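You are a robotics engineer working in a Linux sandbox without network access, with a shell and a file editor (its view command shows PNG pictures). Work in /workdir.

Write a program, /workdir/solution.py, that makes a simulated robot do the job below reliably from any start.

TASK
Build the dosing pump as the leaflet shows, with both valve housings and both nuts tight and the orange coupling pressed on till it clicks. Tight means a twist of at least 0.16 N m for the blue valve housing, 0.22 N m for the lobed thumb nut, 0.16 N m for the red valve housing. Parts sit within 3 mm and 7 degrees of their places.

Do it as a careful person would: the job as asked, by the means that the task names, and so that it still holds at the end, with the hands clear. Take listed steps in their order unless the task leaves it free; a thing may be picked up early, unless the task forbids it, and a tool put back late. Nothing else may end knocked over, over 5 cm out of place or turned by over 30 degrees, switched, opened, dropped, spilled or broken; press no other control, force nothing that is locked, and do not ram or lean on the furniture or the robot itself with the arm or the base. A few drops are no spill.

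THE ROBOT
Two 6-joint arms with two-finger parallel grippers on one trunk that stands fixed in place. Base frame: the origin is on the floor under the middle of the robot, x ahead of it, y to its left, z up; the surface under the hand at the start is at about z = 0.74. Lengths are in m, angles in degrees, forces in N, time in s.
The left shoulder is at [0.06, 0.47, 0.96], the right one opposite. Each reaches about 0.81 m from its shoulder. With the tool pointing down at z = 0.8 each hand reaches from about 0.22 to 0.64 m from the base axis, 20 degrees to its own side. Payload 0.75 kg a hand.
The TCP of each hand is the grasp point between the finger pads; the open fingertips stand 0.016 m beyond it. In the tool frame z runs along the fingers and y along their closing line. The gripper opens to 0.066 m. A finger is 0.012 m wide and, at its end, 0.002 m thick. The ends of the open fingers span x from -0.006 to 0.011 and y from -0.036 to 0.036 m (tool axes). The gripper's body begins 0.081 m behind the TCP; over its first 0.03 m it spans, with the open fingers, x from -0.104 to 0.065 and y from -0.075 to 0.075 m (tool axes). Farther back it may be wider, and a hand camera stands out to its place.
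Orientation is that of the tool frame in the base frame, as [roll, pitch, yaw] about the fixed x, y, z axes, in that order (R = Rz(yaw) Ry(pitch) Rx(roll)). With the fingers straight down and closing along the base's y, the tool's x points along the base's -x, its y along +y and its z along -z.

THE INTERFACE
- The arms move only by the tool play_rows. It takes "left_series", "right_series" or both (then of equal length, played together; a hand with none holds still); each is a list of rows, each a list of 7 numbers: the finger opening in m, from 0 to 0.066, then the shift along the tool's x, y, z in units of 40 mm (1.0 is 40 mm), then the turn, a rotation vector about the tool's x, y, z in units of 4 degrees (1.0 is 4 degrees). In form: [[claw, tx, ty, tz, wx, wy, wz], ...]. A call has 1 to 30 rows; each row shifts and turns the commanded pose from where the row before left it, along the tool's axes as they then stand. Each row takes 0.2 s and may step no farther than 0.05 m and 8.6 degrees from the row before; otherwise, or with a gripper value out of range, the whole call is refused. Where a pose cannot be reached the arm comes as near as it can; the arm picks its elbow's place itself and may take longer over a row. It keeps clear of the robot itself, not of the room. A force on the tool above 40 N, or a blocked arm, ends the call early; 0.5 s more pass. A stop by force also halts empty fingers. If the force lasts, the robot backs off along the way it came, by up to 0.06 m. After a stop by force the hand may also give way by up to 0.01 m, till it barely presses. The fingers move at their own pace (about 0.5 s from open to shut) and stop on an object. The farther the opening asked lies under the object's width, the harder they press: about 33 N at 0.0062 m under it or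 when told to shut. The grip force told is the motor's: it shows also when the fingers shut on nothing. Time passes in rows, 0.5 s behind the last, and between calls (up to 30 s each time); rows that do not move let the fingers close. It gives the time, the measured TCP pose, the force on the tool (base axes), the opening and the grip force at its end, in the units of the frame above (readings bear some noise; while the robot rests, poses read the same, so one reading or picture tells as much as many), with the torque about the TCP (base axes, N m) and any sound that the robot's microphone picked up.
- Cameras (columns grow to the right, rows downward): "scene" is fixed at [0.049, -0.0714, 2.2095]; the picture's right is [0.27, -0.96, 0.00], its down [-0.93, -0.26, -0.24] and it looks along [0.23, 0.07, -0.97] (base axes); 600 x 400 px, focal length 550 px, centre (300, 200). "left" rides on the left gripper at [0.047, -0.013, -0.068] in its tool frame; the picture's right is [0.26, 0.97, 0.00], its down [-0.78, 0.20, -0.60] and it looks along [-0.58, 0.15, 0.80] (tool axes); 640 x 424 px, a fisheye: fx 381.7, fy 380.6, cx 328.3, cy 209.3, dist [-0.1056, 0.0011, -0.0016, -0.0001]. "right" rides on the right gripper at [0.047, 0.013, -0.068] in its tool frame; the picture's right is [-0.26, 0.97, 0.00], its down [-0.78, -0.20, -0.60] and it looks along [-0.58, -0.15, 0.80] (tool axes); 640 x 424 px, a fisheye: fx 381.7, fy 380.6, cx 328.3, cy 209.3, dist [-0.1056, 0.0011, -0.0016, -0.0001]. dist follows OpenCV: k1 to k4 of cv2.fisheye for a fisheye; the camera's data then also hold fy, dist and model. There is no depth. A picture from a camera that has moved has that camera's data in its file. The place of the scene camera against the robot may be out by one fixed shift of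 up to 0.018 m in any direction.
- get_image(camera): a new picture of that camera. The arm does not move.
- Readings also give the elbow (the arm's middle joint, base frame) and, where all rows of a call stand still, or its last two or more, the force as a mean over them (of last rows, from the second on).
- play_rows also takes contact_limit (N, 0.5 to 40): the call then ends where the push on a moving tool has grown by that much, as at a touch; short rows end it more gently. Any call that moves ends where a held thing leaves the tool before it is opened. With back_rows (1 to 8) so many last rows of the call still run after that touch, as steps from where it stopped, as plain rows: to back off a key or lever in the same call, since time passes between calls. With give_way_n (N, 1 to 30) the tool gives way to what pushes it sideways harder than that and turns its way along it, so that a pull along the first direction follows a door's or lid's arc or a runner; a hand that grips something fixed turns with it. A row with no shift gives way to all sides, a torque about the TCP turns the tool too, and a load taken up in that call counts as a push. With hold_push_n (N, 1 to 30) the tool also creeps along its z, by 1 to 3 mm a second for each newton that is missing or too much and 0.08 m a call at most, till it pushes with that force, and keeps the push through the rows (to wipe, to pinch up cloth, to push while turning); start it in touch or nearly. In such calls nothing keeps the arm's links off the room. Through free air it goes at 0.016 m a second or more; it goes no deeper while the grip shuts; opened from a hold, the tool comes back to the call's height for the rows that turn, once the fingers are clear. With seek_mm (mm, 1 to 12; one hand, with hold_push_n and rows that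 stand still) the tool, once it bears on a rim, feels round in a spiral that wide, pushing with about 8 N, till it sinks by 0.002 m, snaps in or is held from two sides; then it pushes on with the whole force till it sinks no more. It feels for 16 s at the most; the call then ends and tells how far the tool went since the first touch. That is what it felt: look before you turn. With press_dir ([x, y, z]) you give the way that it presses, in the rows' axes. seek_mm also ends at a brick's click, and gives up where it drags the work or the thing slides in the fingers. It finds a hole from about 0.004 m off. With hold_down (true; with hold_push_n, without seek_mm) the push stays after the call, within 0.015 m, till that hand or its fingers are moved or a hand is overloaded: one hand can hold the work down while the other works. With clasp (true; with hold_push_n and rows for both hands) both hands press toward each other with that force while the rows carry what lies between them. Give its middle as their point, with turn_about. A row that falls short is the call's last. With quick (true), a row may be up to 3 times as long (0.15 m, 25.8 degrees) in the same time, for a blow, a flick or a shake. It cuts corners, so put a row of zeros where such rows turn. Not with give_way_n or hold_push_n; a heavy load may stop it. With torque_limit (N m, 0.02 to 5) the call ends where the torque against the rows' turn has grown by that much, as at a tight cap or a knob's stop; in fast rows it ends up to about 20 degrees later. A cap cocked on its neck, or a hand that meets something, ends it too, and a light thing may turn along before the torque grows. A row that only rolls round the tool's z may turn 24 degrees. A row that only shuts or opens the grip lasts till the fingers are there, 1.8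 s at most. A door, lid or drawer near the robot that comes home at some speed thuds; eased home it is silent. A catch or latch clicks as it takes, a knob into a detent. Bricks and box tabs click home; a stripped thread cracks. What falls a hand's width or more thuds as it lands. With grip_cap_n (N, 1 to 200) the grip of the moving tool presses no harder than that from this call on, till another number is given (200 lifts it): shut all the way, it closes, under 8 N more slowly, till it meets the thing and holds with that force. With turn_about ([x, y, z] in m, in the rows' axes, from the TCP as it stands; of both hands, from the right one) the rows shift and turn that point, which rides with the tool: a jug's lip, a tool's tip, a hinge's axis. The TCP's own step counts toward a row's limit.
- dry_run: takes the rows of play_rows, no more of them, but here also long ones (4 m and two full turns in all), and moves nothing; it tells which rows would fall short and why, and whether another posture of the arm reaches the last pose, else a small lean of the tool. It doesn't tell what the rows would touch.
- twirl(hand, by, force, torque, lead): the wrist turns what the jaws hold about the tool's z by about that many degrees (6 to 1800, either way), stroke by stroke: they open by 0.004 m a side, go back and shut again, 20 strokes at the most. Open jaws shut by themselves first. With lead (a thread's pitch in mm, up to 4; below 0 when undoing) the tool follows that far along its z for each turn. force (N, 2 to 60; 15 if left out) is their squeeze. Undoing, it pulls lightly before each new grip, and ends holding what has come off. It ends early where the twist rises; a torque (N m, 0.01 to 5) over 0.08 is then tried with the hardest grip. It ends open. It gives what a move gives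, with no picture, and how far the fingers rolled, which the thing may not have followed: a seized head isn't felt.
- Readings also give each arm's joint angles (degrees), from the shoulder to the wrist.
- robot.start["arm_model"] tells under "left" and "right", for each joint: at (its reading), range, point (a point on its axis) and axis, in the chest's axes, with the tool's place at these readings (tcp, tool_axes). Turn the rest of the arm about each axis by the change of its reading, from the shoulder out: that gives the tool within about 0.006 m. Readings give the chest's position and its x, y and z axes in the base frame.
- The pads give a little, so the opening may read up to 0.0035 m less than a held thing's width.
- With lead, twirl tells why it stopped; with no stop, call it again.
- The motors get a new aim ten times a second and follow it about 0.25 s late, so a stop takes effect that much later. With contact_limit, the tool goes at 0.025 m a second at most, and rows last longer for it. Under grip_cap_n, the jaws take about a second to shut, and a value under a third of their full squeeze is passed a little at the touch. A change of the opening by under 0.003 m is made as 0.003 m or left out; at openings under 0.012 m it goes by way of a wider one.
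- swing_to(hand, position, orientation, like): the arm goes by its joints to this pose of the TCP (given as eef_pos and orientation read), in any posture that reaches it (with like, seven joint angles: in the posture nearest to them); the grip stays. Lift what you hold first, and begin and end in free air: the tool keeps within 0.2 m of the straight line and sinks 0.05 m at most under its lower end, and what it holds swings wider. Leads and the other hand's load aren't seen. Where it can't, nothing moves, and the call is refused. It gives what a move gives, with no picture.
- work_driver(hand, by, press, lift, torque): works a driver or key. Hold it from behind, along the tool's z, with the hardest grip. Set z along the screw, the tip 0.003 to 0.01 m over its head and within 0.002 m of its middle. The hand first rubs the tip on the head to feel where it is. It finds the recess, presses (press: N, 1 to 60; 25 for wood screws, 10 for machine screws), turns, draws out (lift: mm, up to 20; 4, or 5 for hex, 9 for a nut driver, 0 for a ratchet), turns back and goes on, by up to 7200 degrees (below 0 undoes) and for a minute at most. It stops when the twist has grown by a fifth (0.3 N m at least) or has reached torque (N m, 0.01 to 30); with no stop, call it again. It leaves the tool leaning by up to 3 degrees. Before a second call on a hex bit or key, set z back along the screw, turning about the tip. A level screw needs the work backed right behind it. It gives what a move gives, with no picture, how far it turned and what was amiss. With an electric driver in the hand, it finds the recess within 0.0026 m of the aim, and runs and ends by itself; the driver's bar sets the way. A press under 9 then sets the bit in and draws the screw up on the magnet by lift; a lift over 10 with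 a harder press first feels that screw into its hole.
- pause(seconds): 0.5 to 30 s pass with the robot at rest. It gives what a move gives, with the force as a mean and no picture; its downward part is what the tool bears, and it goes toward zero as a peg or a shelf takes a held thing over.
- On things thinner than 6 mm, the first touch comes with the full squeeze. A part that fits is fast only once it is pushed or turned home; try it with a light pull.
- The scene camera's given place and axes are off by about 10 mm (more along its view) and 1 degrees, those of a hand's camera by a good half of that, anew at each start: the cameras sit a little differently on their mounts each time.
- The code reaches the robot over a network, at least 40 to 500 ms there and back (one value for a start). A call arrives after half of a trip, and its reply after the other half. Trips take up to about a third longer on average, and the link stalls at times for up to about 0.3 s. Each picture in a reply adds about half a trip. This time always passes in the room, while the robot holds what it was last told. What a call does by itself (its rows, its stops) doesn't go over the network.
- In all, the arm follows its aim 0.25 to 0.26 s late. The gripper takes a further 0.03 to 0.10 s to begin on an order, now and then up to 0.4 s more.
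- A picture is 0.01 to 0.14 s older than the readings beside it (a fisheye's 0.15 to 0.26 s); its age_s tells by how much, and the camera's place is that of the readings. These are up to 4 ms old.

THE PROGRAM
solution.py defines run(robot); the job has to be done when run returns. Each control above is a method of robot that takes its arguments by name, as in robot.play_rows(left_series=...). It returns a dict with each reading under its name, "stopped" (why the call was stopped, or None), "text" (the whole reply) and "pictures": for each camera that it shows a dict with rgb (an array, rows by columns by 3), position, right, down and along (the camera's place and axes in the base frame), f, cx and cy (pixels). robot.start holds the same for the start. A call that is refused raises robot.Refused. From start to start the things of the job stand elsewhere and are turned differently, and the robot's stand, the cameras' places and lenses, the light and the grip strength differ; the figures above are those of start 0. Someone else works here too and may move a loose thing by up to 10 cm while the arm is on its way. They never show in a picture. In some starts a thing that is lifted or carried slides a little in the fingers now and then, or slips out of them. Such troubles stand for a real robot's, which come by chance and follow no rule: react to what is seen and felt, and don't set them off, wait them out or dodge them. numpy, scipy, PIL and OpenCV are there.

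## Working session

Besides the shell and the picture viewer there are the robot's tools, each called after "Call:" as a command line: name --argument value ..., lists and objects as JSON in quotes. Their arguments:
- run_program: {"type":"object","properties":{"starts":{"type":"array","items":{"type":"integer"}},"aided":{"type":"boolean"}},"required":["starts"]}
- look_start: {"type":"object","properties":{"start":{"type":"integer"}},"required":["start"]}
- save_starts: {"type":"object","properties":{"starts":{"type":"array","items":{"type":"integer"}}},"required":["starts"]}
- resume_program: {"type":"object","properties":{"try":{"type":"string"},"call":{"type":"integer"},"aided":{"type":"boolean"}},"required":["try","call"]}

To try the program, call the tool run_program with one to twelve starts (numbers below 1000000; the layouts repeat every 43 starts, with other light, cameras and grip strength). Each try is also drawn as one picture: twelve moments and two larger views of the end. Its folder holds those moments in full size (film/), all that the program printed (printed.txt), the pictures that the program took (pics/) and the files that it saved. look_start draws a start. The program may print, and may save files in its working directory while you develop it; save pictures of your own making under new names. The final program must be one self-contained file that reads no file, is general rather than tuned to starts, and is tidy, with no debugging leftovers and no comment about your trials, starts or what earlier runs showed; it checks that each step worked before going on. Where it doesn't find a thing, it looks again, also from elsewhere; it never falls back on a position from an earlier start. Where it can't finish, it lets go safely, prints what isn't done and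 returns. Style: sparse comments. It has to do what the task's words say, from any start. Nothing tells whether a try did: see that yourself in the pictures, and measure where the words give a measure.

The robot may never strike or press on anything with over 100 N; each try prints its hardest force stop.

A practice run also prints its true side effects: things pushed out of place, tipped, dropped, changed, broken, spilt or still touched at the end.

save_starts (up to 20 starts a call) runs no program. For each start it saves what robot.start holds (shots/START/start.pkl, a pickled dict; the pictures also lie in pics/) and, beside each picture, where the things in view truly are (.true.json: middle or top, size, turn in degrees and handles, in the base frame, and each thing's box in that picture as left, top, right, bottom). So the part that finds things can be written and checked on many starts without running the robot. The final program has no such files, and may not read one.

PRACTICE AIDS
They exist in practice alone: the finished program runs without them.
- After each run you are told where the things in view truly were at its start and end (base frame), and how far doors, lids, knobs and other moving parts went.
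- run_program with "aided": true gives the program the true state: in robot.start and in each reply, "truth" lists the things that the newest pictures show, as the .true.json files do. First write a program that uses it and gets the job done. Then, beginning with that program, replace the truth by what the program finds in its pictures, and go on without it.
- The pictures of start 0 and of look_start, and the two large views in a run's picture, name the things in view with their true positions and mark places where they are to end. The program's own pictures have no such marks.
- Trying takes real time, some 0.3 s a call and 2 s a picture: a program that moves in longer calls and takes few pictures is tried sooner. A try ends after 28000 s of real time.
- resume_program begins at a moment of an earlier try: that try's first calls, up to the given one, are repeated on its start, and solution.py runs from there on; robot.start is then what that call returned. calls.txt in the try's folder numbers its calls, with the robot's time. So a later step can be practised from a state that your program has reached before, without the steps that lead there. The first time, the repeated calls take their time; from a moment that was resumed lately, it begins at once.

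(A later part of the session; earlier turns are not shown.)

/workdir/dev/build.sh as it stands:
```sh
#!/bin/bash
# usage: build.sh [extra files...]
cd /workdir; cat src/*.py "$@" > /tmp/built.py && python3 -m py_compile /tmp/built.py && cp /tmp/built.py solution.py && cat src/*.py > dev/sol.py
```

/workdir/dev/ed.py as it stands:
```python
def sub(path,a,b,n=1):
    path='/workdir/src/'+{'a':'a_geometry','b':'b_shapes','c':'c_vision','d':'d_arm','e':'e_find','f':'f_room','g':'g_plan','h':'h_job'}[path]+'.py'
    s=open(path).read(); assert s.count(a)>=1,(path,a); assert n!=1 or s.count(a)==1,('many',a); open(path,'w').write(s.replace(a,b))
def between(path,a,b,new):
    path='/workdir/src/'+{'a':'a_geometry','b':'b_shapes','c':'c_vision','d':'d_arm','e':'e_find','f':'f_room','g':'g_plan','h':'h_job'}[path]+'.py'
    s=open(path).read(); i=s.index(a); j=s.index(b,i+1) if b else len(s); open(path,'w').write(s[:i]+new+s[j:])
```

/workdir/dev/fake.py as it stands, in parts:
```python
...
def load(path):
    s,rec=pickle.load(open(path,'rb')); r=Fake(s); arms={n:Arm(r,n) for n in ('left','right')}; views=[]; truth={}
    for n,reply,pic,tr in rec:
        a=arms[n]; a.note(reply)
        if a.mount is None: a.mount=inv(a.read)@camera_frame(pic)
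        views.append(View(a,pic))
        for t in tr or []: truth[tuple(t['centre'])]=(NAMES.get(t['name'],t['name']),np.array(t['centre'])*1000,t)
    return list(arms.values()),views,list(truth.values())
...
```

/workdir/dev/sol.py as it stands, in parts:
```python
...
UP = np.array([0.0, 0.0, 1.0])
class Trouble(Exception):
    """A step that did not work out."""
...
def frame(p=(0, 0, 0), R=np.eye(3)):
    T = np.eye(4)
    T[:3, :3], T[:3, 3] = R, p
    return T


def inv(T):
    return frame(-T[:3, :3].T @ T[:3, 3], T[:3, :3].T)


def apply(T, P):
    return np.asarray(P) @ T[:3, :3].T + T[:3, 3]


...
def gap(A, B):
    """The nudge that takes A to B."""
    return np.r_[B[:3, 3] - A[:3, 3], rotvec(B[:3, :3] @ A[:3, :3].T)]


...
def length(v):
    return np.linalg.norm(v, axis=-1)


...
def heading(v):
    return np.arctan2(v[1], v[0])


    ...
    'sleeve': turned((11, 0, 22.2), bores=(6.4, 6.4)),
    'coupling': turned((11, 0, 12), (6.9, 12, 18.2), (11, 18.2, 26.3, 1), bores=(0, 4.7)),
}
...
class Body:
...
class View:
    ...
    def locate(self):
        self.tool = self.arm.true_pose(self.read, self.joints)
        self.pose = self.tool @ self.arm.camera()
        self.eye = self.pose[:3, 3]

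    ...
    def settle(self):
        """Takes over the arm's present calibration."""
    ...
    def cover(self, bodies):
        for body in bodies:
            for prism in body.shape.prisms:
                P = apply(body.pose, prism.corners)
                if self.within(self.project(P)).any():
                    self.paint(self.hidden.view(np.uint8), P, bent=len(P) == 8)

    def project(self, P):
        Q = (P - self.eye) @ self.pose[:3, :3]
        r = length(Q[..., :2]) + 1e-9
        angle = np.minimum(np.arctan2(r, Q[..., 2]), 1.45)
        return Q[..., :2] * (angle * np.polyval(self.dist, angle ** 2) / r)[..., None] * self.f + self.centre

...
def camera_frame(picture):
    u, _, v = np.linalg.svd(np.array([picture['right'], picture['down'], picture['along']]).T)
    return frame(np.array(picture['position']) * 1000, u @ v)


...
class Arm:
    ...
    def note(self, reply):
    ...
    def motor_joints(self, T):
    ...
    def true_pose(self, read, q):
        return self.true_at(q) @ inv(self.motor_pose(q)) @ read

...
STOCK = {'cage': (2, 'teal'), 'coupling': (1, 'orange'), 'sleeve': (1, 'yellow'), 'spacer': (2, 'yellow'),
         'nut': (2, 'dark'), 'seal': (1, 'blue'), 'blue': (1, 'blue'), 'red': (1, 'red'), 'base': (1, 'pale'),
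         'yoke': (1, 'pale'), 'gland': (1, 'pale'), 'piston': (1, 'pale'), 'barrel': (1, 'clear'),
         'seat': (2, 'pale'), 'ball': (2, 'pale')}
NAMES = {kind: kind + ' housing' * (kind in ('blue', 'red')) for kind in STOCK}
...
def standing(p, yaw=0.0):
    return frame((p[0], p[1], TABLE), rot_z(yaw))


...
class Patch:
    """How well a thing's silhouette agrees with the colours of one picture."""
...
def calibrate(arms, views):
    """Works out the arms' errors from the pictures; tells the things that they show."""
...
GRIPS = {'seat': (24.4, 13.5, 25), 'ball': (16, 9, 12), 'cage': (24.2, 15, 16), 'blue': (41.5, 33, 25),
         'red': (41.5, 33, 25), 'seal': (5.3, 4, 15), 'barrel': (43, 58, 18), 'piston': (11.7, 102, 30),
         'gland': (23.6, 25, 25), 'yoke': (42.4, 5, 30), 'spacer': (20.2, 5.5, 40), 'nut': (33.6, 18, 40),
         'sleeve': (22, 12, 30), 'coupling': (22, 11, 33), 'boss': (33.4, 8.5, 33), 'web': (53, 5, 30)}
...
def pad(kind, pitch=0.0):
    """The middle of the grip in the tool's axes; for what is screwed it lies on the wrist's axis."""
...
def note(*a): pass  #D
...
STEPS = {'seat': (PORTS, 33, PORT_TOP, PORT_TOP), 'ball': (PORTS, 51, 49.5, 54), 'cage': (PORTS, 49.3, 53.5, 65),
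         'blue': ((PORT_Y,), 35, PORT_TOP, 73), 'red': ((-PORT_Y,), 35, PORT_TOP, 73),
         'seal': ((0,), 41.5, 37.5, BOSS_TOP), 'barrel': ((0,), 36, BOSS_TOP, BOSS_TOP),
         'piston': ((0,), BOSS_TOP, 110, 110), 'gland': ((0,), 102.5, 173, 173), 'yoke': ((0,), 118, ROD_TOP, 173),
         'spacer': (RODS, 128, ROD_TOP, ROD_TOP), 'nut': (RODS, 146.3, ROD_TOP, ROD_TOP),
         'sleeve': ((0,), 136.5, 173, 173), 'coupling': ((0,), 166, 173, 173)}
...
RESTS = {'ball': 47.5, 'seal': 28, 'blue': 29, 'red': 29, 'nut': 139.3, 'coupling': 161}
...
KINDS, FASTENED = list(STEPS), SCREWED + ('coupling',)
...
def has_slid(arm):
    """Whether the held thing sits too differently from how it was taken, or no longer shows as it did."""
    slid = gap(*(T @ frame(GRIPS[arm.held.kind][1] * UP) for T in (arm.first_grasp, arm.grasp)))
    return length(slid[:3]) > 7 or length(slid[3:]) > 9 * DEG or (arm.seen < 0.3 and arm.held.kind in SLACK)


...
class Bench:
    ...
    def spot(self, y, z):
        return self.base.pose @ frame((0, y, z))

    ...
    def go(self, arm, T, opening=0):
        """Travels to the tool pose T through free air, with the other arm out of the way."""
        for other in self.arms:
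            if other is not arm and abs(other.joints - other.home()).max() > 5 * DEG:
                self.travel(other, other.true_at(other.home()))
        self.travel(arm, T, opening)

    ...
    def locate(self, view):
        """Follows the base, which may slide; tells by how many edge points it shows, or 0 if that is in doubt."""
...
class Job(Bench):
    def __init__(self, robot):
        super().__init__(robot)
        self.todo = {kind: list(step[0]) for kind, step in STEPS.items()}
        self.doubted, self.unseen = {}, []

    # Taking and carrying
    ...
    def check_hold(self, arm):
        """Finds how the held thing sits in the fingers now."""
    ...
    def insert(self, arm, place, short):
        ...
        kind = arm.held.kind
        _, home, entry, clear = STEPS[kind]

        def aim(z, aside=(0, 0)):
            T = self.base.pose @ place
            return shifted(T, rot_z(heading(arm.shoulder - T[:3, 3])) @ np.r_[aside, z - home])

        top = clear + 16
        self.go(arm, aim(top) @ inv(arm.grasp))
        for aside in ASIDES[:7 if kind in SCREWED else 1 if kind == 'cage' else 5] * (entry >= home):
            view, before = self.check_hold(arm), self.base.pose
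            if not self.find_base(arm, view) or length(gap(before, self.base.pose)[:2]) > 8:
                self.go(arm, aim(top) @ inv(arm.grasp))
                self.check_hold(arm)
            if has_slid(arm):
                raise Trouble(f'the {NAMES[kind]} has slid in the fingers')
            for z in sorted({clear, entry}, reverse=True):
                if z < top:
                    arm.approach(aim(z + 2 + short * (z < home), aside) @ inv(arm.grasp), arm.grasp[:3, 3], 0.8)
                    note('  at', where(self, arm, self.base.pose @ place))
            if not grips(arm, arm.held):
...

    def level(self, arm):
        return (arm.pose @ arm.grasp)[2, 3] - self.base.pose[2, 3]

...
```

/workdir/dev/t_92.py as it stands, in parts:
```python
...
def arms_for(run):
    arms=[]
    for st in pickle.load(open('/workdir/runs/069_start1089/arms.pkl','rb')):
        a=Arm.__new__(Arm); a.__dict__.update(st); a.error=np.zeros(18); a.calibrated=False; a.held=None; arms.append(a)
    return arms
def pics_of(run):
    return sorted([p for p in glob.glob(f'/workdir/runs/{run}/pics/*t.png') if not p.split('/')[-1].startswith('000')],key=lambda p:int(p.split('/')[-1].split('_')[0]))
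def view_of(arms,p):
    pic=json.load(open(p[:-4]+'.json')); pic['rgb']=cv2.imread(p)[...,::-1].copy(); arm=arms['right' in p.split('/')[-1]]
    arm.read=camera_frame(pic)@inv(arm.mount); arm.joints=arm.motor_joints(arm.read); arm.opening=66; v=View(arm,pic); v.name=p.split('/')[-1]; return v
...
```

View /tmp/a.png

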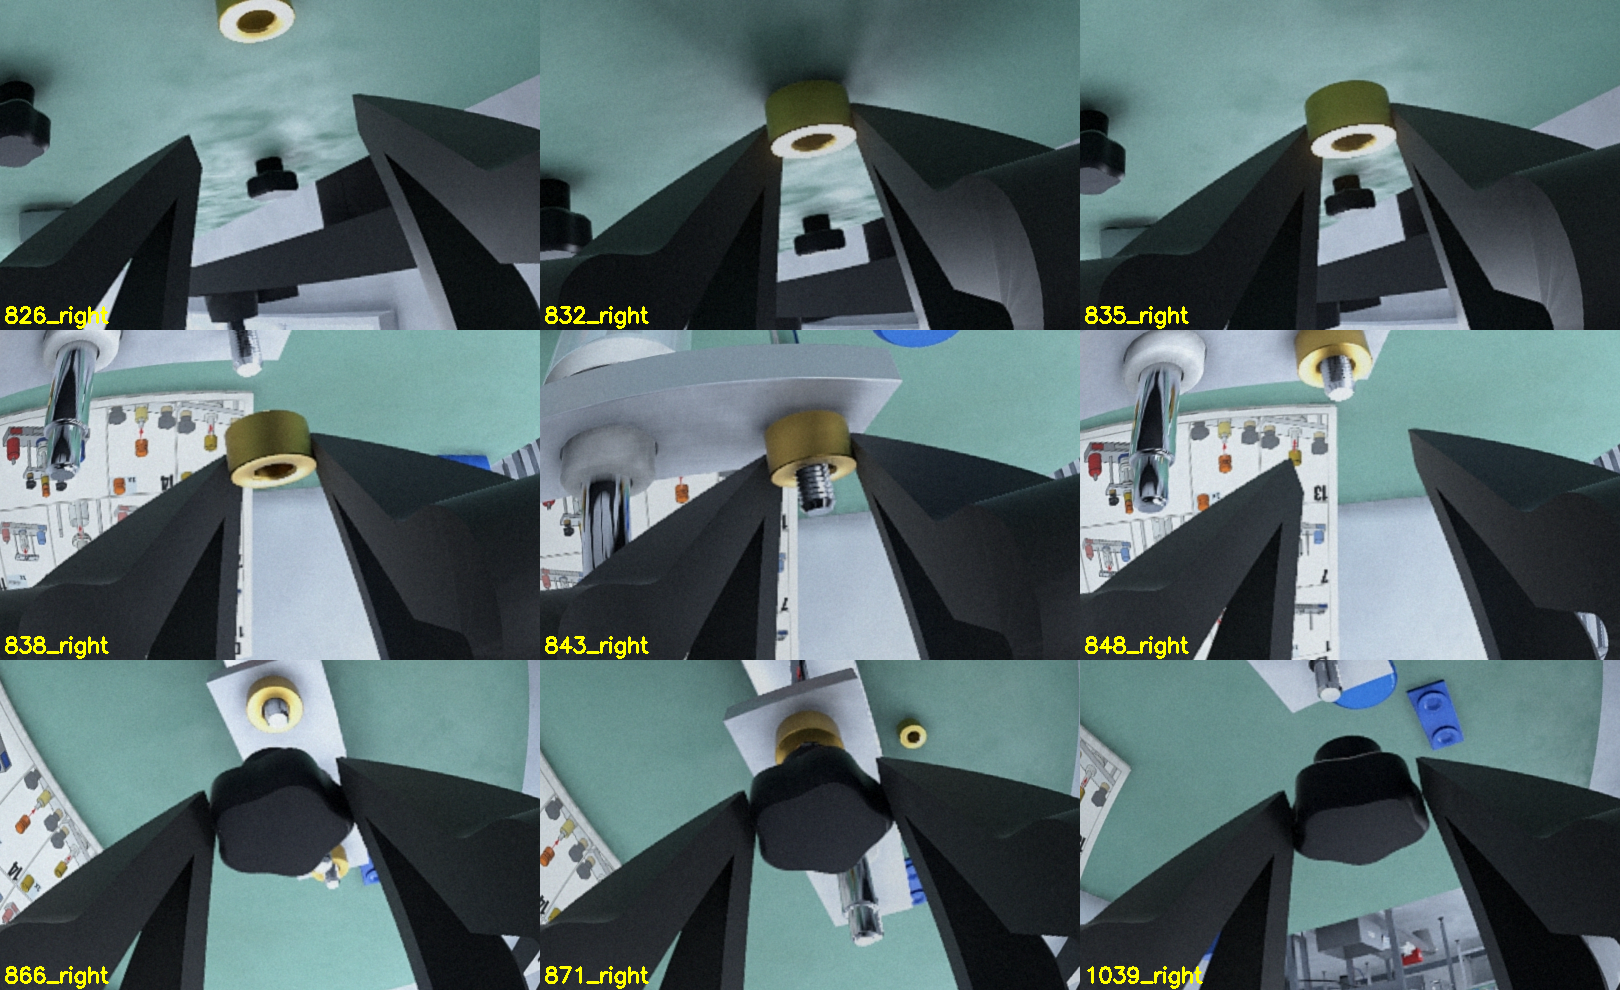

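```bash
cd /workdir/dev; cat > e5.py <<'E'
from ed import *
sub('h',"""                self.go(arm, aim(top) @ inv(arm.grasp))
                self.check_hold(arm)
            if has_slid(arm):
""","""                self.go(arm, aim(top) @ inv(arm.grasp))
                view = self.check_hold(arm)
            self.check_beneath(view, arm.held, aim(home))
            if has_slid(arm):
""")
sub('h',"""    def level(self, arm):
""","""    def check_beneath(self, view, held, goal):
        \"\"\"A coloured thing that is about to be covered has to show in its place; if not, a closer look decides.\"\"\"
        view.cover([held])
        for body in [b for b in self.fitted if length(gap(b.pose, goal)[:2]) < 10][-1:]:
            patch = Patch(view, body)
            note('  beneath', body.kind, 'share %.2f own %.2f' % (patch.share, patch.own))
            if body.kind in ('cage', 'spacer', 'sleeve') and body not in self.questioned and patch.share > 0.3 and patch.own < 0.05:
                self.questioned.append(body)
                raise Trouble(f'the {NAMES[body.kind]} does not show under the {NAMES[held.kind]}')

    def level(self, arm):
""")
sub('h',"""        self.doubted, self.unseen = {}, []
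""","""        self.doubted, self.questioned, self.unseen = {}, [], []
""")
E
python3 e5.py; cd ..; dev/build.sh dev/wrap.py; cp sol_072.py solution.py; cd dev; cat > t_96.py <<'E'
from t_92 import *
import sol
B={1294:((480,101),(475,-103)),1312:((428,50),(422,-154)),1309:((378,49),(374,-155)),1317:((424,-150),(428,-354))}
s=int(sys.argv[1]); run='072_start%d'%s; arms=arms_for(run); P=pics_of(run)
found=calibrate(arms,[view_of(arms,p) for p in P[:20]])
blue,red=map(np.array,B[s]); job=Job.__new__(Job); job.arms=arms; job.loose=[]; job.questioned=[]
base=next(b for b in found if b.kind=='base'); job.base=Body('base',standing((blue+red)/2,heading(blue-red)-np.pi/2))
for p in P[60:]:
    pic=json.load(open(p[:-4]+'.json')); arm=arms['right' in p.split('/')[-1]]; read=camera_frame(pic)@inv(arm.mount); T=arm.true_pose(read,arm.motor_joints(read))
    for kind in ('blue','red','nut','coupling'):
        for y in STEPS[kind][0]:
            hov=job.spot(y,STEPS[kind][3]+16+GRIPS[kind][1])[:3,3]; d=apply(T,pad(kind))-hov
            if length(d[:2])<14 and abs(d[2])<8:
                v=view_of(arms,p); c=np.int32(v.project(apply(T,pad(kind))))
                if v.colour[STOCK[kind][1]][c[1]-8:c[1]+8,c[0]-8:c[0]+8].mean()<0.5: continue
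                job.fitted=[Body(k,job.spot(yy,RESTS.get(k,STEPS[k][1]))) for k in KINDS[:KINDS.index(kind)] for yy in STEPS[k][0]]
                v.opening=GRIPS[kind][0]; v.settle(); held=Body(kind,frame(apply(T,pad(kind))-GRIPS[kind][1]*UP)); job.loose=[held]; n=job.locate(v)
                sol.note=lambda *a:print(s,v.name,kind,y,n,*a); job.questioned=[]
                try: job.check_beneath(v,held,job.spot(y,0))
                except Trouble as t: print('   ->',t)
                sol.note=lambda *a:None
E
echo 1294 1312 1309 1317 | OMP_NUM_THREADS=1 OPENBLAS_NUM_THREADS=1 xargs -P 2 -n 1 timeout 70 python3 t_96.py
```

```text
1294 482_right.png red -102.4 176   beneath cage share 0.00 own 0.00
1294 1419_left.png coupling 0 271   beneath sleeve share 0.68 own 0.68
1312 463_right.png red -102.4 174   beneath cage share 0.04 own 0.59
1312 871_right.png nut -48.1 414   beneath spacer share 0.77 own 0.58
1312 899_right.png nut -48.1 917   beneath spacer share 0.53 own 0.00
   -> the spacer does not show under the nut
1312 911_right.png nut -48.1 919   beneath spacer share 0.43 own 0.00
   -> the spacer does not show under the nut
1312 937_right.png nut -48.1 971   beneath spacer share 0.48 own 0.00
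   -> the spacer does not show under the nut
1312 948_right.png nut -48.1 981   beneath spacer share 0.45 own 0.00
   -> the spacer does not show under the nut
1312 959_right.png nut -48.1 966   beneath spacer share 0.43 own 0.00
   -> the spacer does not show under the nut
1312 988_right.png nut 48.1 230   beneath spacer share 0.96 own 0.47
1309 356_left.png blue 102.4 474   beneath cage share 0.29 own 0.61
1309 527_right.png red -102.4 549   beneath cage share 0.31 own 0.75
1309 901_right.png nut -48.1 509   beneath spacer share 0.74 own 0.63
1309 931_right.png nut -48.1 1123   beneath spacer share 0.79 own 0.07
1309 979_right.png nut -48.1 1129   beneath spacer share 0.66 own 0.10
1309 991_right.png nut -48.1 1138   beneath spacer share 0.64 own 0.11
1309 1021_right.png nut 48.1 262   beneath spacer share 1.00 own 0.62
1309 1381_right.png coupling 0 691   beneath sleeve share 1.00 own 0.70
1317 313_left.png blue 102.4 673   beneath cage share 0.00 own 0.00
1317 971_right.png nut -48.1 511   beneath spacer share 0.71 own 0.61
1317 1001_right.png nut -48.1 711   beneath spacer share 0.65 own 0.18
1317 1036_right.png nut -48.1 592   beneath spacer share 0.45 own 0.23
1317 1048_right.png nut -48.1 715   beneath spacer share 0.52 own 0.17
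1317 1119_right.png nut 48.1 712   beneath spacer share 0.49 own 0.23
1317 1130_right.png nut 48.1 704   beneath spacer share 0.60 own 0.16
1317 1143_right.png nut 48.1 716   beneath spacer share 0.43 own 0.31
1317 1155_right.png nut 48.1 693   beneath spacer share 0.53 own 0.12
1317 1389_right.png coupling 0 1022   beneath sleeve share 0.87 own 0.69
```

```bash
cd /workdir; cmp solution.py sol_072.py && echo same; python3 -m py_compile solution.py && echo compiles; wc solution.py; diff -r src src_072; cat dev/t_96.py; cat dev/final.py
```

```text
same
compiles
  2539  15290 122157 solution.py
diff -r src/h_job.py src_072/h_job.py
329c329
<         self.doubted, self.questioned, self.unseen = {}, [], []
---
>         self.doubted, self.unseen = {}, []
658,659c658
<                 view = self.check_hold(arm)
<             self.check_beneath(view, arm.held, aim(home))
---
>                 self.check_hold(arm)
678,687d676
< 
<     def check_beneath(self, view, held, goal):
<         """A coloured thing that is about to be covered has to show in its place; if not, a closer look decides."""
<         view.cover([held])
<         for body in [b for b in self.fitted if length(gap(b.pose, goal)[:2]) < 10][-1:]:
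<             patch = Patch(view, body)
<             note('  beneath', body.kind, 'share %.2f own %.2f' % (patch.share, patch.own))
<             if body.kind in ('cage', 'spacer', 'sleeve') and body not in self.questioned and patch.share > 0.3 and patch.own < 0.05:
<                 self.questioned.append(body)
<                 raise Trouble(f'the {NAMES[body.kind]} does not show under the {NAMES[held.kind]}')
from t_92 import *
import sol
B={1294:((480,101),(475,-103)),1312:((428,50),(422,-154)),1309:((378,49),(374,-155)),1317:((424,-150),(428,-354))}
s=int(sys.argv[1]); run='072_start%d'%s; arms=arms_for(run); P=pics_of(run)
found=calibrate(arms,[view_of(arms,p) for p in P[:20]])
blue,red=map(np.array,B[s]); job=Job.__new__(Job); job.arms=arms; job.loose=[]; job.questioned=[]
base=next(b for b in found if b.kind=='base'); job.base=Body('base',standing((blue+red)/2,heading(blue-red)-np.pi/2))
for p in P[60:]:
    pic=json.load(open(p[:-4]+'.json')); arm=arms['right' in p.split('/')[-1]]; read=camera_frame(pic)@inv(arm.mount); T=arm.true_pose(read,arm.motor_joints(read))
    for kind in ('blue','red','nut','coupling'):
        for y in STEPS[kind][0]:
            hov=job.spot(y,STEPS[kind][3]+16+GRIPS[kind][1])[:3,3]; d=apply(T,pad(kind))-hov
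            if length(d[:2])<14 and abs(d[2])<8:
                v=view_of(arms,p); c=np.int32(v.project(apply(T,pad(kind))))
                if v.colour[STOCK[kind][1]][c[1]-8:c[1]+8,c[0]-8:c[0]+8].mean()<0.5: continue
                job.fitted=[Body(k,job.spot(yy,RESTS.get(k,STEPS[k][1]))) for k in KINDS[:KINDS.index(kind)] for yy in STEPS[k][0]]
                v.opening=GRIPS[kind][0]; v.settle(); held=Body(kind,frame(apply(T,pad(kind))-GRIPS[kind][1]*UP)); job.loose=[held]; n=job.locate(v)
                sol.note=lambda *a:print(s,v.name,kind,y,n,*a); job.questioned=[]
                try: job.check_beneath(v,held,job.spot(y,0))
                except Trouble as t: print('   ->',t)
                sol.note=lambda *a:None
# writes the tidy solution from src
import re,glob,ast,sys
src=''.join(open(p).read() for p in sorted(glob.glob('/workdir/src/*.py')))
out=[l for l in src.split('\n') if not l.endswith('#D') and not re.match(r'\s*(note|snap|stage)\(',l)]
text='\n'.join(out).rstrip('\n')+'\n'
text=re.sub(r'\n+(# -{20,} .*)\n+',r'\n\n\n\1\n\n',text)
tree=ast.parse(text)
assert not re.search(r'(?<![.\w])(note|snap|stage|where)\((?!self, reply)|\.trace\b|#D|last_view',text)
# unused locals and names
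for f in ast.walk(tree):
    if isinstance(f,ast.FunctionDef):
        st={n.id for n in ast.walk(f) if isinstance(n,ast.Name) and isinstance(n.ctx,ast.Store)}|{a.arg for a in f.args.args}
        ld={n.id for n in ast.walk(f) if isinstance(n,ast.Name) and isinstance(n.ctx,ast.Load)}
        if st-ld-{'_','self'}: print('unused in',f.name,st-ld-{'_','self'})
words=re.findall(r'\w+',text)
for n in ast.walk(tree):
    names=[n.name] if isinstance(n,(ast.FunctionDef,ast.ClassDef)) else [a.asname or a.name for a in n.names] if isinstance(n,(ast.Import,ast.ImportFrom)) else [n.id] if isinstance(n,ast.Name) and n.id.isupper() else [n.attr] if isinstance(n,ast.Attribute) and isinstance(n.ctx,ast.Store) else []
    for x in names:
        if words.count(x)<2 and x not in('run','__init__') and '.' not in x: print('once:',x)
for i,l in enumerate(text.split('\n')):
    if len(l)>130: print('long',i+1,len(l))
open(sys.argv[1] if len(sys.argv)>1 else '/workdir/solution.py','w').write(text); print(len(text.split('\n')),'lines')
```

```bash
cd /workdir; sed -n 630,700p src/h_job.py; cat dev/build.sh; cat dev/t_92.py | head -30; ls -d */*1294* 2>/dev/null | head; ls $(ls -d */*072_start1294* | head -1)/pics | sort -n | awk -F_ '$1>=840 && $1<=1100' | grep png | tr '\n' ' '
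```

```text
                        or self.snatch(body)):
                    self.strays.append(body)
                    break
            elif move.site is sites[j]:
                note('MOVE', kind, move.arm.name, 'cost %.1f' % move.cost, 'at', body.middle.round(), 'to', move.site.pose[:3, 3].round())
                self.pick(body, move)
                return move, places[j]
            else:
                self.relay(body, move)
        raise Trouble(f'no way to bring the {NAMES[kind]} to its place')

    # Fitting

    def insert(self, arm, place, short):
        """Lowers the held thing into its place on the base, and starts its thread if it has one."""
        kind = arm.held.kind
        _, home, entry, clear = STEPS[kind]

        def aim(z, aside=(0, 0)):
            T = self.base.pose @ place
            return shifted(T, rot_z(heading(arm.shoulder - T[:3, 3])) @ np.r_[aside, z - home])

        top = clear + 16
        self.go(arm, aim(top) @ inv(arm.grasp))
        for aside in ASIDES[:7 if kind in SCREWED else 1 if kind == 'cage' else 5] * (entry >= home):
            view, before = self.check_hold(arm), self.base.pose
            if not self.find_base(arm, view) or length(gap(before, self.base.pose)[:2]) > 8:
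                self.go(arm, aim(top) @ inv(arm.grasp))
                view = self.check_hold(arm)
            self.check_beneath(view, arm.held, aim(home))
            if has_slid(arm):
                raise Trouble(f'the {NAMES[kind]} has slid in the fingers')
            for z in sorted({clear, entry}, reverse=True):
                if z < top:
                    arm.approach(aim(z + 2 + short * (z < home), aside) @ inv(arm.grasp), arm.grasp[:3, 3], 0.8)
                    note('  at', where(self, arm, self.base.pose @ place))
            if not grips(arm, arm.held):
                raise Trouble(f'the {NAMES[kind]} is not in the fingers')
            if entry >= home and not self.lower(arm, aim(home + short, aside), entry - home - short):
                arm.rise(max(entry + 12 - self.level(arm), 12))
                top = self.level(arm) + 4
            elif kind not in SCREWED or self.start_thread(arm, aim(home)):
                return
            else:
                top = clear + 16
                arm.rise(top - self.level(arm))
                self.go(arm, aim(top) @ inv(arm.grasp))
        raise Trouble(f'the {NAMES[kind]} does not go in')

    def check_beneath(self, view, held, goal):
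        """A coloured thing that is about to be covered has to show in its place; if not, a closer look decides."""
        view.cover([held])
        for body in [b for b in self.fitted if length(gap(b.pose, goal)[:2]) < 10][-1:]:
            patch = Patch(view, body)
            note('  beneath', body.kind, 'share %.2f own %.2f' % (patch.share, patch.own))
            if body.kind in ('cage', 'spacer', 'sleeve') and body not in self.questioned and patch.share > 0.3 and patch.own < 0.05:
                self.questioned.append(body)
                raise Trouble(f'the {NAMES[body.kind]} does not show under the {NAMES[held.kind]}')

    def level(self, arm):
        return (arm.pose @ arm.grasp)[2, 3] - self.base.pose[2, 3]

    def lower(self, arm, goal, depth):
        """Pushes lightly down and feels for the way in at a rim; tells whether the thing is in far enough to be let go."""
        def off():
            return gap(goal, arm.pose @ arm.grasp)

        def upright():
            self.check_hold(arm)
            snap('in', self.last_view, self.bodies)
            return length(off()[3:5]) < 10 * DEG and (arm.seen > 0.4 or kind not in SLACK)
#!/bin/bash
# usage: build.sh [extra files...]
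cd /workdir; cat src/*.py "$@" > /tmp/built.py && python3 -m py_compile /tmp/built.py && cp /tmp/built.py solution.py && cat src/*.py > dev/sol.py
from fake import *
import json,glob,os
def arms_for(run):
    arms=[]
    for st in pickle.load(open('/workdir/runs/069_start1089/arms.pkl','rb')):
        a=Arm.__new__(Arm); a.__dict__.update(st); a.error=np.zeros(18); a.calibrated=False; a.held=None; arms.append(a)
    return arms
def pics_of(run):
    return sorted([p for p in glob.glob(f'/workdir/runs/{run}/pics/*t.png') if not p.split('/')[-1].startswith('000')],key=lambda p:int(p.split('/')[-1].split('_')[0]))
def view_of(arms,p):
    pic=json.load(open(p[:-4]+'.json')); pic['rgb']=cv2.imread(p)[...,::-1].copy(); arm=arms['right' in p.split('/')[-1]]
    arm.read=camera_frame(pic)@inv(arm.mount); arm.joints=arm.motor_joints(arm.read); arm.opening=66; v=View(arm,pic); v.name=p.split('/')[-1]; return v
if __name__=='__main__':
    run='071_start1246'; arms=arms_for(run); P=pics_of(run); print([p.split('/')[-1][:-4] for p in P[:62]])
    views=[view_of(arms,p) for p in P[:20]]; t=time.time()
    found=calibrate(arms,views); print(time.time()-t)
    for b in found: print(b.kind,b.middle.round(),round(b.score,2))
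    pickle.dump(([a.error for a in arms],[(b.kind,b.pose) for b in found]),open('/tmp/c1246.pkl','wb'))
    p=Body('piston',standing((423,-613))); climb(views,p,(8,3,1)); print(p.middle,agreement(views,p))
    for v in views:
        q=Patch(v,p)
        if q.weight: print(v.name,'share %.2f score %.2f own %.2f clear %.2f'%(q.share,q.score,q.own,q.clear),[(b.middle.round(),round(g.score,2)) for g,b in guesses(v,'piston') if length(b.middle-p.middle)<120])
    ims=[]
    for v in best_views(views,p,4):
        u=np.int32(v.project(p.middle)); box=np.r_[np.maximum(u-80,0),u+80]; im=draw(v,[p],2,box); m=cv2.resize(np.uint8(v.colour['pale'][box[1]:box[3],box[0]:box[2]])*255,None,fx=2,fy=2); ims+=[im,np.dstack([m]*3)]
    save(ims,4)
runs/072_start1294
843_right.png 848_right.png 853_right.png 860_right.png 863_right.png 866_right.png 871_right.png 877_right.png 880_right.png 892_right.png 902_right.png 910_right.png 916_right.png 925_right.png 934_right.png 945_right.png 954_right.png 963_right.png 972_right.png 983_right.png 993_right.png 1002_right.png 1011_right.png 1022_right.png 1027_right.png 1034_right.png 1036_right.png 1039_right.png 1047_right.png 1053_right.png 1059_left.png 1069_left.png 1079_left.png 1086_left.png 1092_left.png 1099_left.png 
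```

```bash
cd /workdir; grep -n "def " src/h_job.py; sed -n '/def recover/,/^def run/p' src/h_job.py
```

```text
3:def note(*a): pass  #D
4:def snap(*a): pass  #D
5:def stage(*a): pass  #D
32:def grips(arm, body):
37:def has_slid(arm):
43:def laden(arm, opening):
48:def turn_since(arm, azimuth):
55:    def __init__(self, robot):
62:    def bodies(self):
65:    def around(self, *without):
68:    def room(self, *without):
71:    def spot(self, y, z):
74:    def look(self, arm):
84:    def go(self, arm, T, opening=0):
91:    def travel(self, arm, T, opening=0):
93:        def drive(path):
106:    def survey(self):
134:    def confirm(self, view, body, span):
145:    def lose(self, body):
150:    def lookouts(self, near):
164:    def watch(self, body, top):
177:    def close_views(self, body, known):
185:    def look_for(self, kind, near, known):
187:        def holds_up(body):
211:    def move_base(self, pose):
216:    def pump(self):
222:    def locate(self, view):
237:    def look_for_pump(self):
256:    def glances(self, arm, view, body, others):
274:    def find_base(self, arm, view):
287:    def find_strays(self):
307:    def gauge(self, view, body):
326:    def __init__(self, robot):
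333:    def get_round(self, body, move, opening):
354:    def pick(self, body, move):
369:    def check_hold(self, arm):
384:    def let_go(self, arm, body):
389:    def goal(self, arm, site):
397:    def set_down(self, arm, site):
422:    def shed(self, arm):
438:    def put_back(self, arm):
446:    def snatch(self, body):
459:    def grip_on(self, arms, handles, *without):
470:    def haul(self, arm, handle, shift):
482:    def haulers(self, shift):
488:    def drag_base(self, shift):
500:    def drag_yoke(self, yoke, shift):
502:        def ends(y, part):
505:        def costs(way):
517:    def foreseen(self, kind):
521:    def site(self, kind, y, room):
525:    def start(self, body, room):
528:    def ease(self, body, others):
531:    def ease_at(self, body, kind):
536:    def relay(self, body, move):
542:    def stow(self, body, *shunned):
552:    def unblock(self, site, without, measure=None, spared=()):
554:        def cost(*gone):
567:    def drags(self, dragged, body):
584:    def make_way(self, body):
599:    def clear_ahead(self, kind):
614:    def fetch(self, kind):
643:    def insert(self, arm, place, short):
648:        def aim(z, aside=(0, 0)):
679:    def check_beneath(self, view, held, goal):
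689:    def level(self, arm):
692:    def lower(self, arm, goal, depth):
694:        def off():
697:        def upright():
723:    def stroke(self, arm, body, angle, near):
745:    def get_over(self, body):
756:    def screw(self, body, most=np.inf, near=False):
797:    def fasten(self, kind):
811:    def click(self, body):
837:    def inspect(self, arm, body):
858:    def reinstate(self, kind):
870:    def place_of(self, body):
873:    def review(self):
883:    def start_thread(self, arm, goal):
895:    def install(self, kind):
917:    def recover(self):
937:    def unfinished(self, kind):
940:    def progress(self):
943:    def build(self):
968:    def withdraw(self):
981:def run(robot):
    def recover(self):
        """Frees the hands after a step has failed; what they still hold goes back on the bench."""
        for arm in self.arms:
            if "robot's body" in arm.reply['text']:
                arm.rows([arm.read, shifted(arm.read, [12, 0, 30])])
            body = arm.held
            if body:
                self.unsure = True
                arm.grip(0, rows=4)
                body.pose = arm.pose @ arm.grasp
                if grips(arm, body):
                    self.put_back(arm)
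                else:
                    arm.held = None
                    self.lose(body)
            if arm.asked == 0:
                arm.relax()
                arm.grip(arm.opening + 9)
                arm.rise(30)

    def unfinished(self, kind):
        return bool(self.todo[kind]) or (kind in FASTENED and not all(b.tight for b in self.fitted if b.kind == kind))

    def progress(self):
        return sum(1 + body.turned // (2 * np.pi) for body in self.fitted)

    def build(self):
        failures = best = 0
        while kind := next(filter(self.unfinished, KINDS), None):
            try:
                self.recover()
                if self.unsure:
                    self.review()
                self.find_strays()
                if self.todo[kind]:
                    self.clear_ahead(kind)
                    self.install(kind)
                if kind in FASTENED:
                    self.fasten(kind)
                if not self.unfinished(kind):
                    print(f'Done: {NAMES[kind]}.')
                    stage(self, kind)
            except Trouble as trouble:
                print(f'Trouble: {trouble}.')
                note('TROUBLE', trouble)
                if f'no {NAMES[kind]} is to be seen' == str(trouble) and self.reinstate(kind):
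                    continue
                failures, best = 1 + failures * (self.progress() <= best), max(best, self.progress())
                if failures > 6 or 'to be seen' in str(trouble):
                    raise

    def withdraw(self):
        for _ in range(3):
            try:
                self.recover()
            except Trouble as trouble:
                print(f'While clearing up: {trouble}.')
        for arm in self.arms:
            try:
                self.travel(arm, arm.true_at(arm.home()))
            except Trouble:
                arm.rise(80)


def run(robot):
```

```bash
cd /workdir; sed -n 837,916p src/h_job.py; sed -n 134,149p src/h_job.py; cat src/*.py > dev/sol.py
cat > dev/t_97.py <<'E'
from t_92 import *
import sol
run='072_start1294'; arms=arms_for(run); P=pics_of(run)
found=calibrate(arms,[view_of(arms,p) for p in P[:20]])
blue,red=np.array((480,101)),np.array((475,-103)); job=Job.__new__(Job); job.arms=arms; job.loose=[]; job.questioned=[]
job.base=Body('base',standing((blue+red)/2,heading(blue-red)-np.pi/2))
kind='nut'; ims=[]
for name in ('860','863','866','871','1034','1036','1039','1047'):
    p=f'/workdir/runs/{run}/pics/{name}_right.png'
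    v=view_of(arms,p); T=arms[1].true_pose(arms[1].read,arms[1].joints); tip=apply(T,pad(kind))
    y=min(STEPS[kind][0],key=lambda y:length(job.spot(y,0)[:2,3]-tip[:2]))
    job.fitted=[Body(k,job.spot(yy,RESTS.get(k,STEPS[k][1]))) for k in KINDS[:KINDS.index(kind)] for yy in STEPS[k][0]]
    v.opening=GRIPS[kind][0]; v.settle(); held=Body(kind,frame(tip-GRIPS[kind][1]*UP)); job.loose=[held]; n=job.locate(v)
    sol.note=lambda *a:print(v.name,y,n,(tip-job.spot(y,0)[:3,3]).round(),*a); job.questioned=[]
    try: job.check_beneath(v,held,job.spot(y,0))
    except Trouble as t: print('   ->',t)
    sol.note=lambda *a:None
E
cd dev; time python3 t_97.py
```

```text
    def inspect(self, arm, body):
        """Makes sure that a thing is in its place, from aside too if the first look leaves doubt."""
        high = []
        for view in self.glances(arm, self.look(arm), body, self.around(body)):
            self.locate(view)
            (rise, support), own = self.gauge(view, body), Patch(view, body).own
            snap('done', view, self.bodies)
            if rise > 3.5 and body.kind not in FASTENED + ('seal',):
                high += [rise] * bool(support > 0.45 and own > 0.2)
            elif own > (0.15 if body.kind == 'seal' or support > 0.4 else 1 if STOCK[body.kind][1] in ('pale', 'clear') else 0.5):
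                return
        self.fitted.remove(body)
        self.todo[body.kind].append(self.place_of(body))
        if high:
            self.loose.append(Body(body.kind, shifted(body.pose, np.median(high) * UP)))
        else:
            self.lose(body)
            self.unsure = True
            self.doubted[body.kind, self.place_of(body)] = body, inv(self.base.pose) @ body.pose
        raise Trouble(f'the {NAMES[body.kind]} is not in its place')

    def reinstate(self, kind):
        """A thing that was fitted, could not be made out there and is nowhere else counts as fitted again."""
        for y in self.todo[kind]:
            if (kind, y) in self.doubted:
                body, place = self.doubted.pop((kind, y))
                body.pose = self.base.pose @ place
                self.fitted.append(body)
                self.unseen.append(body)
                self.todo[kind].remove(y)
                return True
        return False

    def place_of(self, body):
        return min(STEPS[body.kind][0], key=lambda y: length(self.spot(y, 0)[:3, 3] - body.middle))

    def review(self):
        """Makes sure of the uppermost thing at each place on the base, as a mishap may have knocked it off."""
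        for body in {self.place_of(body): body for body in self.fitted}.values():
            if body.kind in FASTENED or body in self.unseen:
                continue
            if all(length((b.middle - body.middle)[:2]) > 25 for b in self.loose):
                if arm := self.watch(body, body.pose[2, 3] + body.shape.height):
                    self.inspect(arm, body)
        self.unsure = False

    def start_thread(self, arm, goal):
        """Gives the held thing its first turn and tells whether it has caught; a nut is tried with a light pull."""
        body = arm.held
        body.pose, body.turned = goal, 0.0
        self.stroke(arm, body, first_stroke(arm, body, self.room(body)), False)
        note('  started', where(self, arm, goal))
        level = self.level(arm)
        if body.kind == 'nut':
            arm.press(-3, rows=12)
            note('  tug', where(self, arm, goal))
        return self.level(arm) < level + 4

    def install(self, kind):
        move, y = self.fetch(kind)
        arm, body = move.arm, move.arm.held
        goal, short = self.goal(arm, move.site)
        place = inv(self.base.pose) @ goal
        note('  short', short)
        try:
            self.insert(arm, place, short)
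        except Trouble:
            # A thing that slips out of the fingers right over its place may fall into it.
            arm.grip(0, rows=4)
            if grips(arm, body) or length(gap(self.base.pose @ place, arm.pose @ arm.grasp)[:2]) > 30:
                raise
            note('  FELL over its place')
        body.pose = self.spot(y, RESTS[kind]) if kind in ('ball', 'seal') else self.base.pose @ place
        self.loose.remove(body)
        self.fitted.append(body)
        self.todo[kind].remove(y)
        self.let_go(arm, body)
        arm.rise(hover(kind, body.pose))
        self.inspect(arm, body)

    def confirm(self, view, body, span):
        """Fits a thing on the bench to one close picture; tells how well they agree."""
        turns = {'nut': np.arange(-36, 36, 9), 'yoke': np.arange(-6, 7, 2)}.get(body.kind, [0])
        turns = np.arange(-12, 13, 4) if is_lying(body.pose) else np.array(turns)
        doubt = np.array([4, 4, 1.5, 1e-4, 1e-4, 0.2 if len(turns) > 1 else 1e-4])
        support, _, pose = match(view, body, self.bodies, doubt, span, turns * DEG)
        # The steeper the view, the more the bench's height says about the distance.
        ray = unit(body.middle - view.eye)
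        body.pose = shifted(pose, ray * ray[2] * (body.pose[2, 3] - pose[2, 3]) / (ray[2] ** 2 + 0.25))
        return support

    def lose(self, body):
        self.missed.append(body)
        self.loose = [b for b in self.loose if b is not body]
        self.strays += [body] * (body not in self.strays)

860_right.png -48.1 0 [  11. -258.   17.]   beneath spacer share 0.00 own 0.00
863_right.png -48.1 0 [  11. -258.   40.]   beneath spacer share 0.00 own 0.00
866_right.png -48.1 318 [  3.  -1. 194.]   beneath spacer share 1.00 own 0.41
871_right.png -48.1 415 [  1.  -1. 163.]   beneath spacer share 0.46 own 0.83
1034_right.png -48.1 0 [-145. -172.   18.]   beneath spacer share 0.00 own 0.00
1036_right.png -48.1 0 [-145. -173.   41.]   beneath spacer share 0.00 own 0.00
1039_right.png 48.1 162 [ -1.   1. 193.]   beneath spacer share 0.70 own 0.00
   -> the spacer does not show under the nut
1047_right.png 48.1 235 [ -0.  -1. 165.]   beneath spacer share 0.70 own 0.00
   -> the spacer does not show under the nut
real	0m25.499s
user	0m29.454s
sys	0m0.634s
```

```bash
cd /workdir; python3 dev/final.py && python3 -m py_compile solution.py && cp solution.py sol_073.py && cp -r src src_073 && diff sol_072.py solution.py; ls runs | grep -E 'start(1337|1342|1348|1353)$'
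```

```text
unused in outline {'eye', 'step'}
long 2262 132
2550 lines
1924c1924
<         self.doubted, self.unseen = {}, []
---
>         self.doubted, self.questioned, self.unseen = {}, [], []
2237c2237,2238
<                 self.check_hold(arm)
---
>                 view = self.check_hold(arm)
>             self.check_beneath(view, arm.held, aim(home))
2254a2256,2264
> 
>     def check_beneath(self, view, held, goal):
>         """A coloured thing that is about to be covered has to show in its place; if not, a closer look decides."""
>         view.cover([held])
>         for body in [b for b in self.fitted if length(gap(b.pose, goal)[:2]) < 10][-1:]:
>             patch = Patch(view, body)
>             if body.kind in ('cage', 'spacer', 'sleeve') and body not in self.questioned and patch.share > 0.3 and patch.own < 0.05:
>                 self.questioned.append(body)
>                 raise Trouble(f'the {NAMES[body.kind]} does not show under the {NAMES[held.kind]}')
```

```bash
cd /workdir; python3 - <<'E'
p='src/h_job.py'; s=open(p).read()
old="""            if body.kind in ('cage', 'spacer', 'sleeve') and body not in self.questioned and patch.share > 0.3 and patch.own < 0.05:
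"""
new="""            absent = body.kind in ('cage', 'spacer', 'sleeve') and patch.share > 0.3 and patch.own < 0.05
            if absent and body not in self.questioned:
"""
assert old in s; open(p,'w').write(s.replace(old,new))
E
python3 dev/final.py && python3 -m py_compile solution.py && cp solution.py sol_073.py && cp src/* src_073/ 2>/dev/null; sed -n 369,383p src/h_job.py; grep -n "^class Patch" -A28 solution.py
```

```text
unused in outline {'eye', 'step'}
2551 lines
    def check_hold(self, arm):
        """Finds how the held thing sits in the fingers now."""
        view, body = self.look(arm), arm.held
        if not grips(arm, body):
            snap('lost', view, self.bodies)
            raise Trouble(f'the {NAMES[body.kind]} is not in the fingers')
        hinge = frame(apply(view.tool, pad(body.kind)), rot_z(arm.azimuth) @ rot([np.arcsin(view.tool[2, 1]), 0, 0]))
        most = body.shape.height - GRIPS[body.kind][1] + 4
        arm.seen, body.pose = track(view, Body(body.kind, body.pose, arm.traced), self.around(body), hinge, most)
        d = gap(arm.grasp, inv(view.tool) @ body.pose)  #D
        note('  hold %.1f' % arm.opening, 'n', len(arm.traced.P), 'support %.2f' % arm.seen, d[:3].round(1), (d[3:] / DEG).round(1), 'est lean %.1f foot' % (lean(body.pose) / DEG), body.pose[:3, 3].round(1))
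        if length(d[:3]) > 1.5 or arm.seen < 0.5: snap('slid', view, self.bodies)  #D
        arm.hold(body, view.tool)
        return view

930:class Patch:
931-    """How well a thing's silhouette agrees with the colours of one picture."""
932-
933-    def __init__(self, view, body):
934-        self.share = self.score = self.weight = self.clear = self.own = 0.0
935-        self.gone = False
936-        uv = view.project(apply(body.pose, body.shape.corners))
937-        if not view.within(view.project(body.middle), -30):
938-            return
939-        band = int(np.clip(4 / view.scale(body.middle), 3, 12))
940-        origin = np.int32(uv.min(0)) - band - 2
941-        size = np.int32(uv.max(0)) + band + 3 - origin
942-        shape = np.zeros(size[::-1], np.uint8)
943-        prisms = body.shape.prisms[:1] if body.kind in ('red', 'base') else body.shape.prisms
944-        for prism in prisms:
945-            view.paint(shape, apply(body.pose, prism.corners), origin, bent=len(prism.poly) == 4)
946-        if body.kind == 'seal':
947-            holes = [np.zeros_like(shape) for _ in range(2)]
948-            for hole, z in zip(holes, (1, body.shape.height - 1)):
949-                view.paint(hole, apply(body.pose, body.shape.marks[0] * [1, 1, 0] + z * UP), origin)
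950-            shape &= 1 - (holes[0] & holes[1])
951-        around = cv2.dilate(shape, cv2.getStructuringElement(cv2.MORPH_ELLIPSE, (2 * band + 1,) * 2)) > shape
952-        open_, own, mat = (crop(m, origin, size) for m in
953-                           (~view.hidden, view.colour[STOCK[body.kind][1]], view.colour['mat']))
954-        inside, around = (shape > 0) & open_, around & open_
955-        if inside.sum() < 15 or around.sum() < 15:
956-            return
957-        self.share, self.clear, self.own = inside.sum() / shape.sum(), mat[around].mean(), own[inside].mean()
958-        self.score = (self.own + 1 - mat[inside].mean()) / 2 - own[around].mean() - 0.3 * (1 - self.clear)
```

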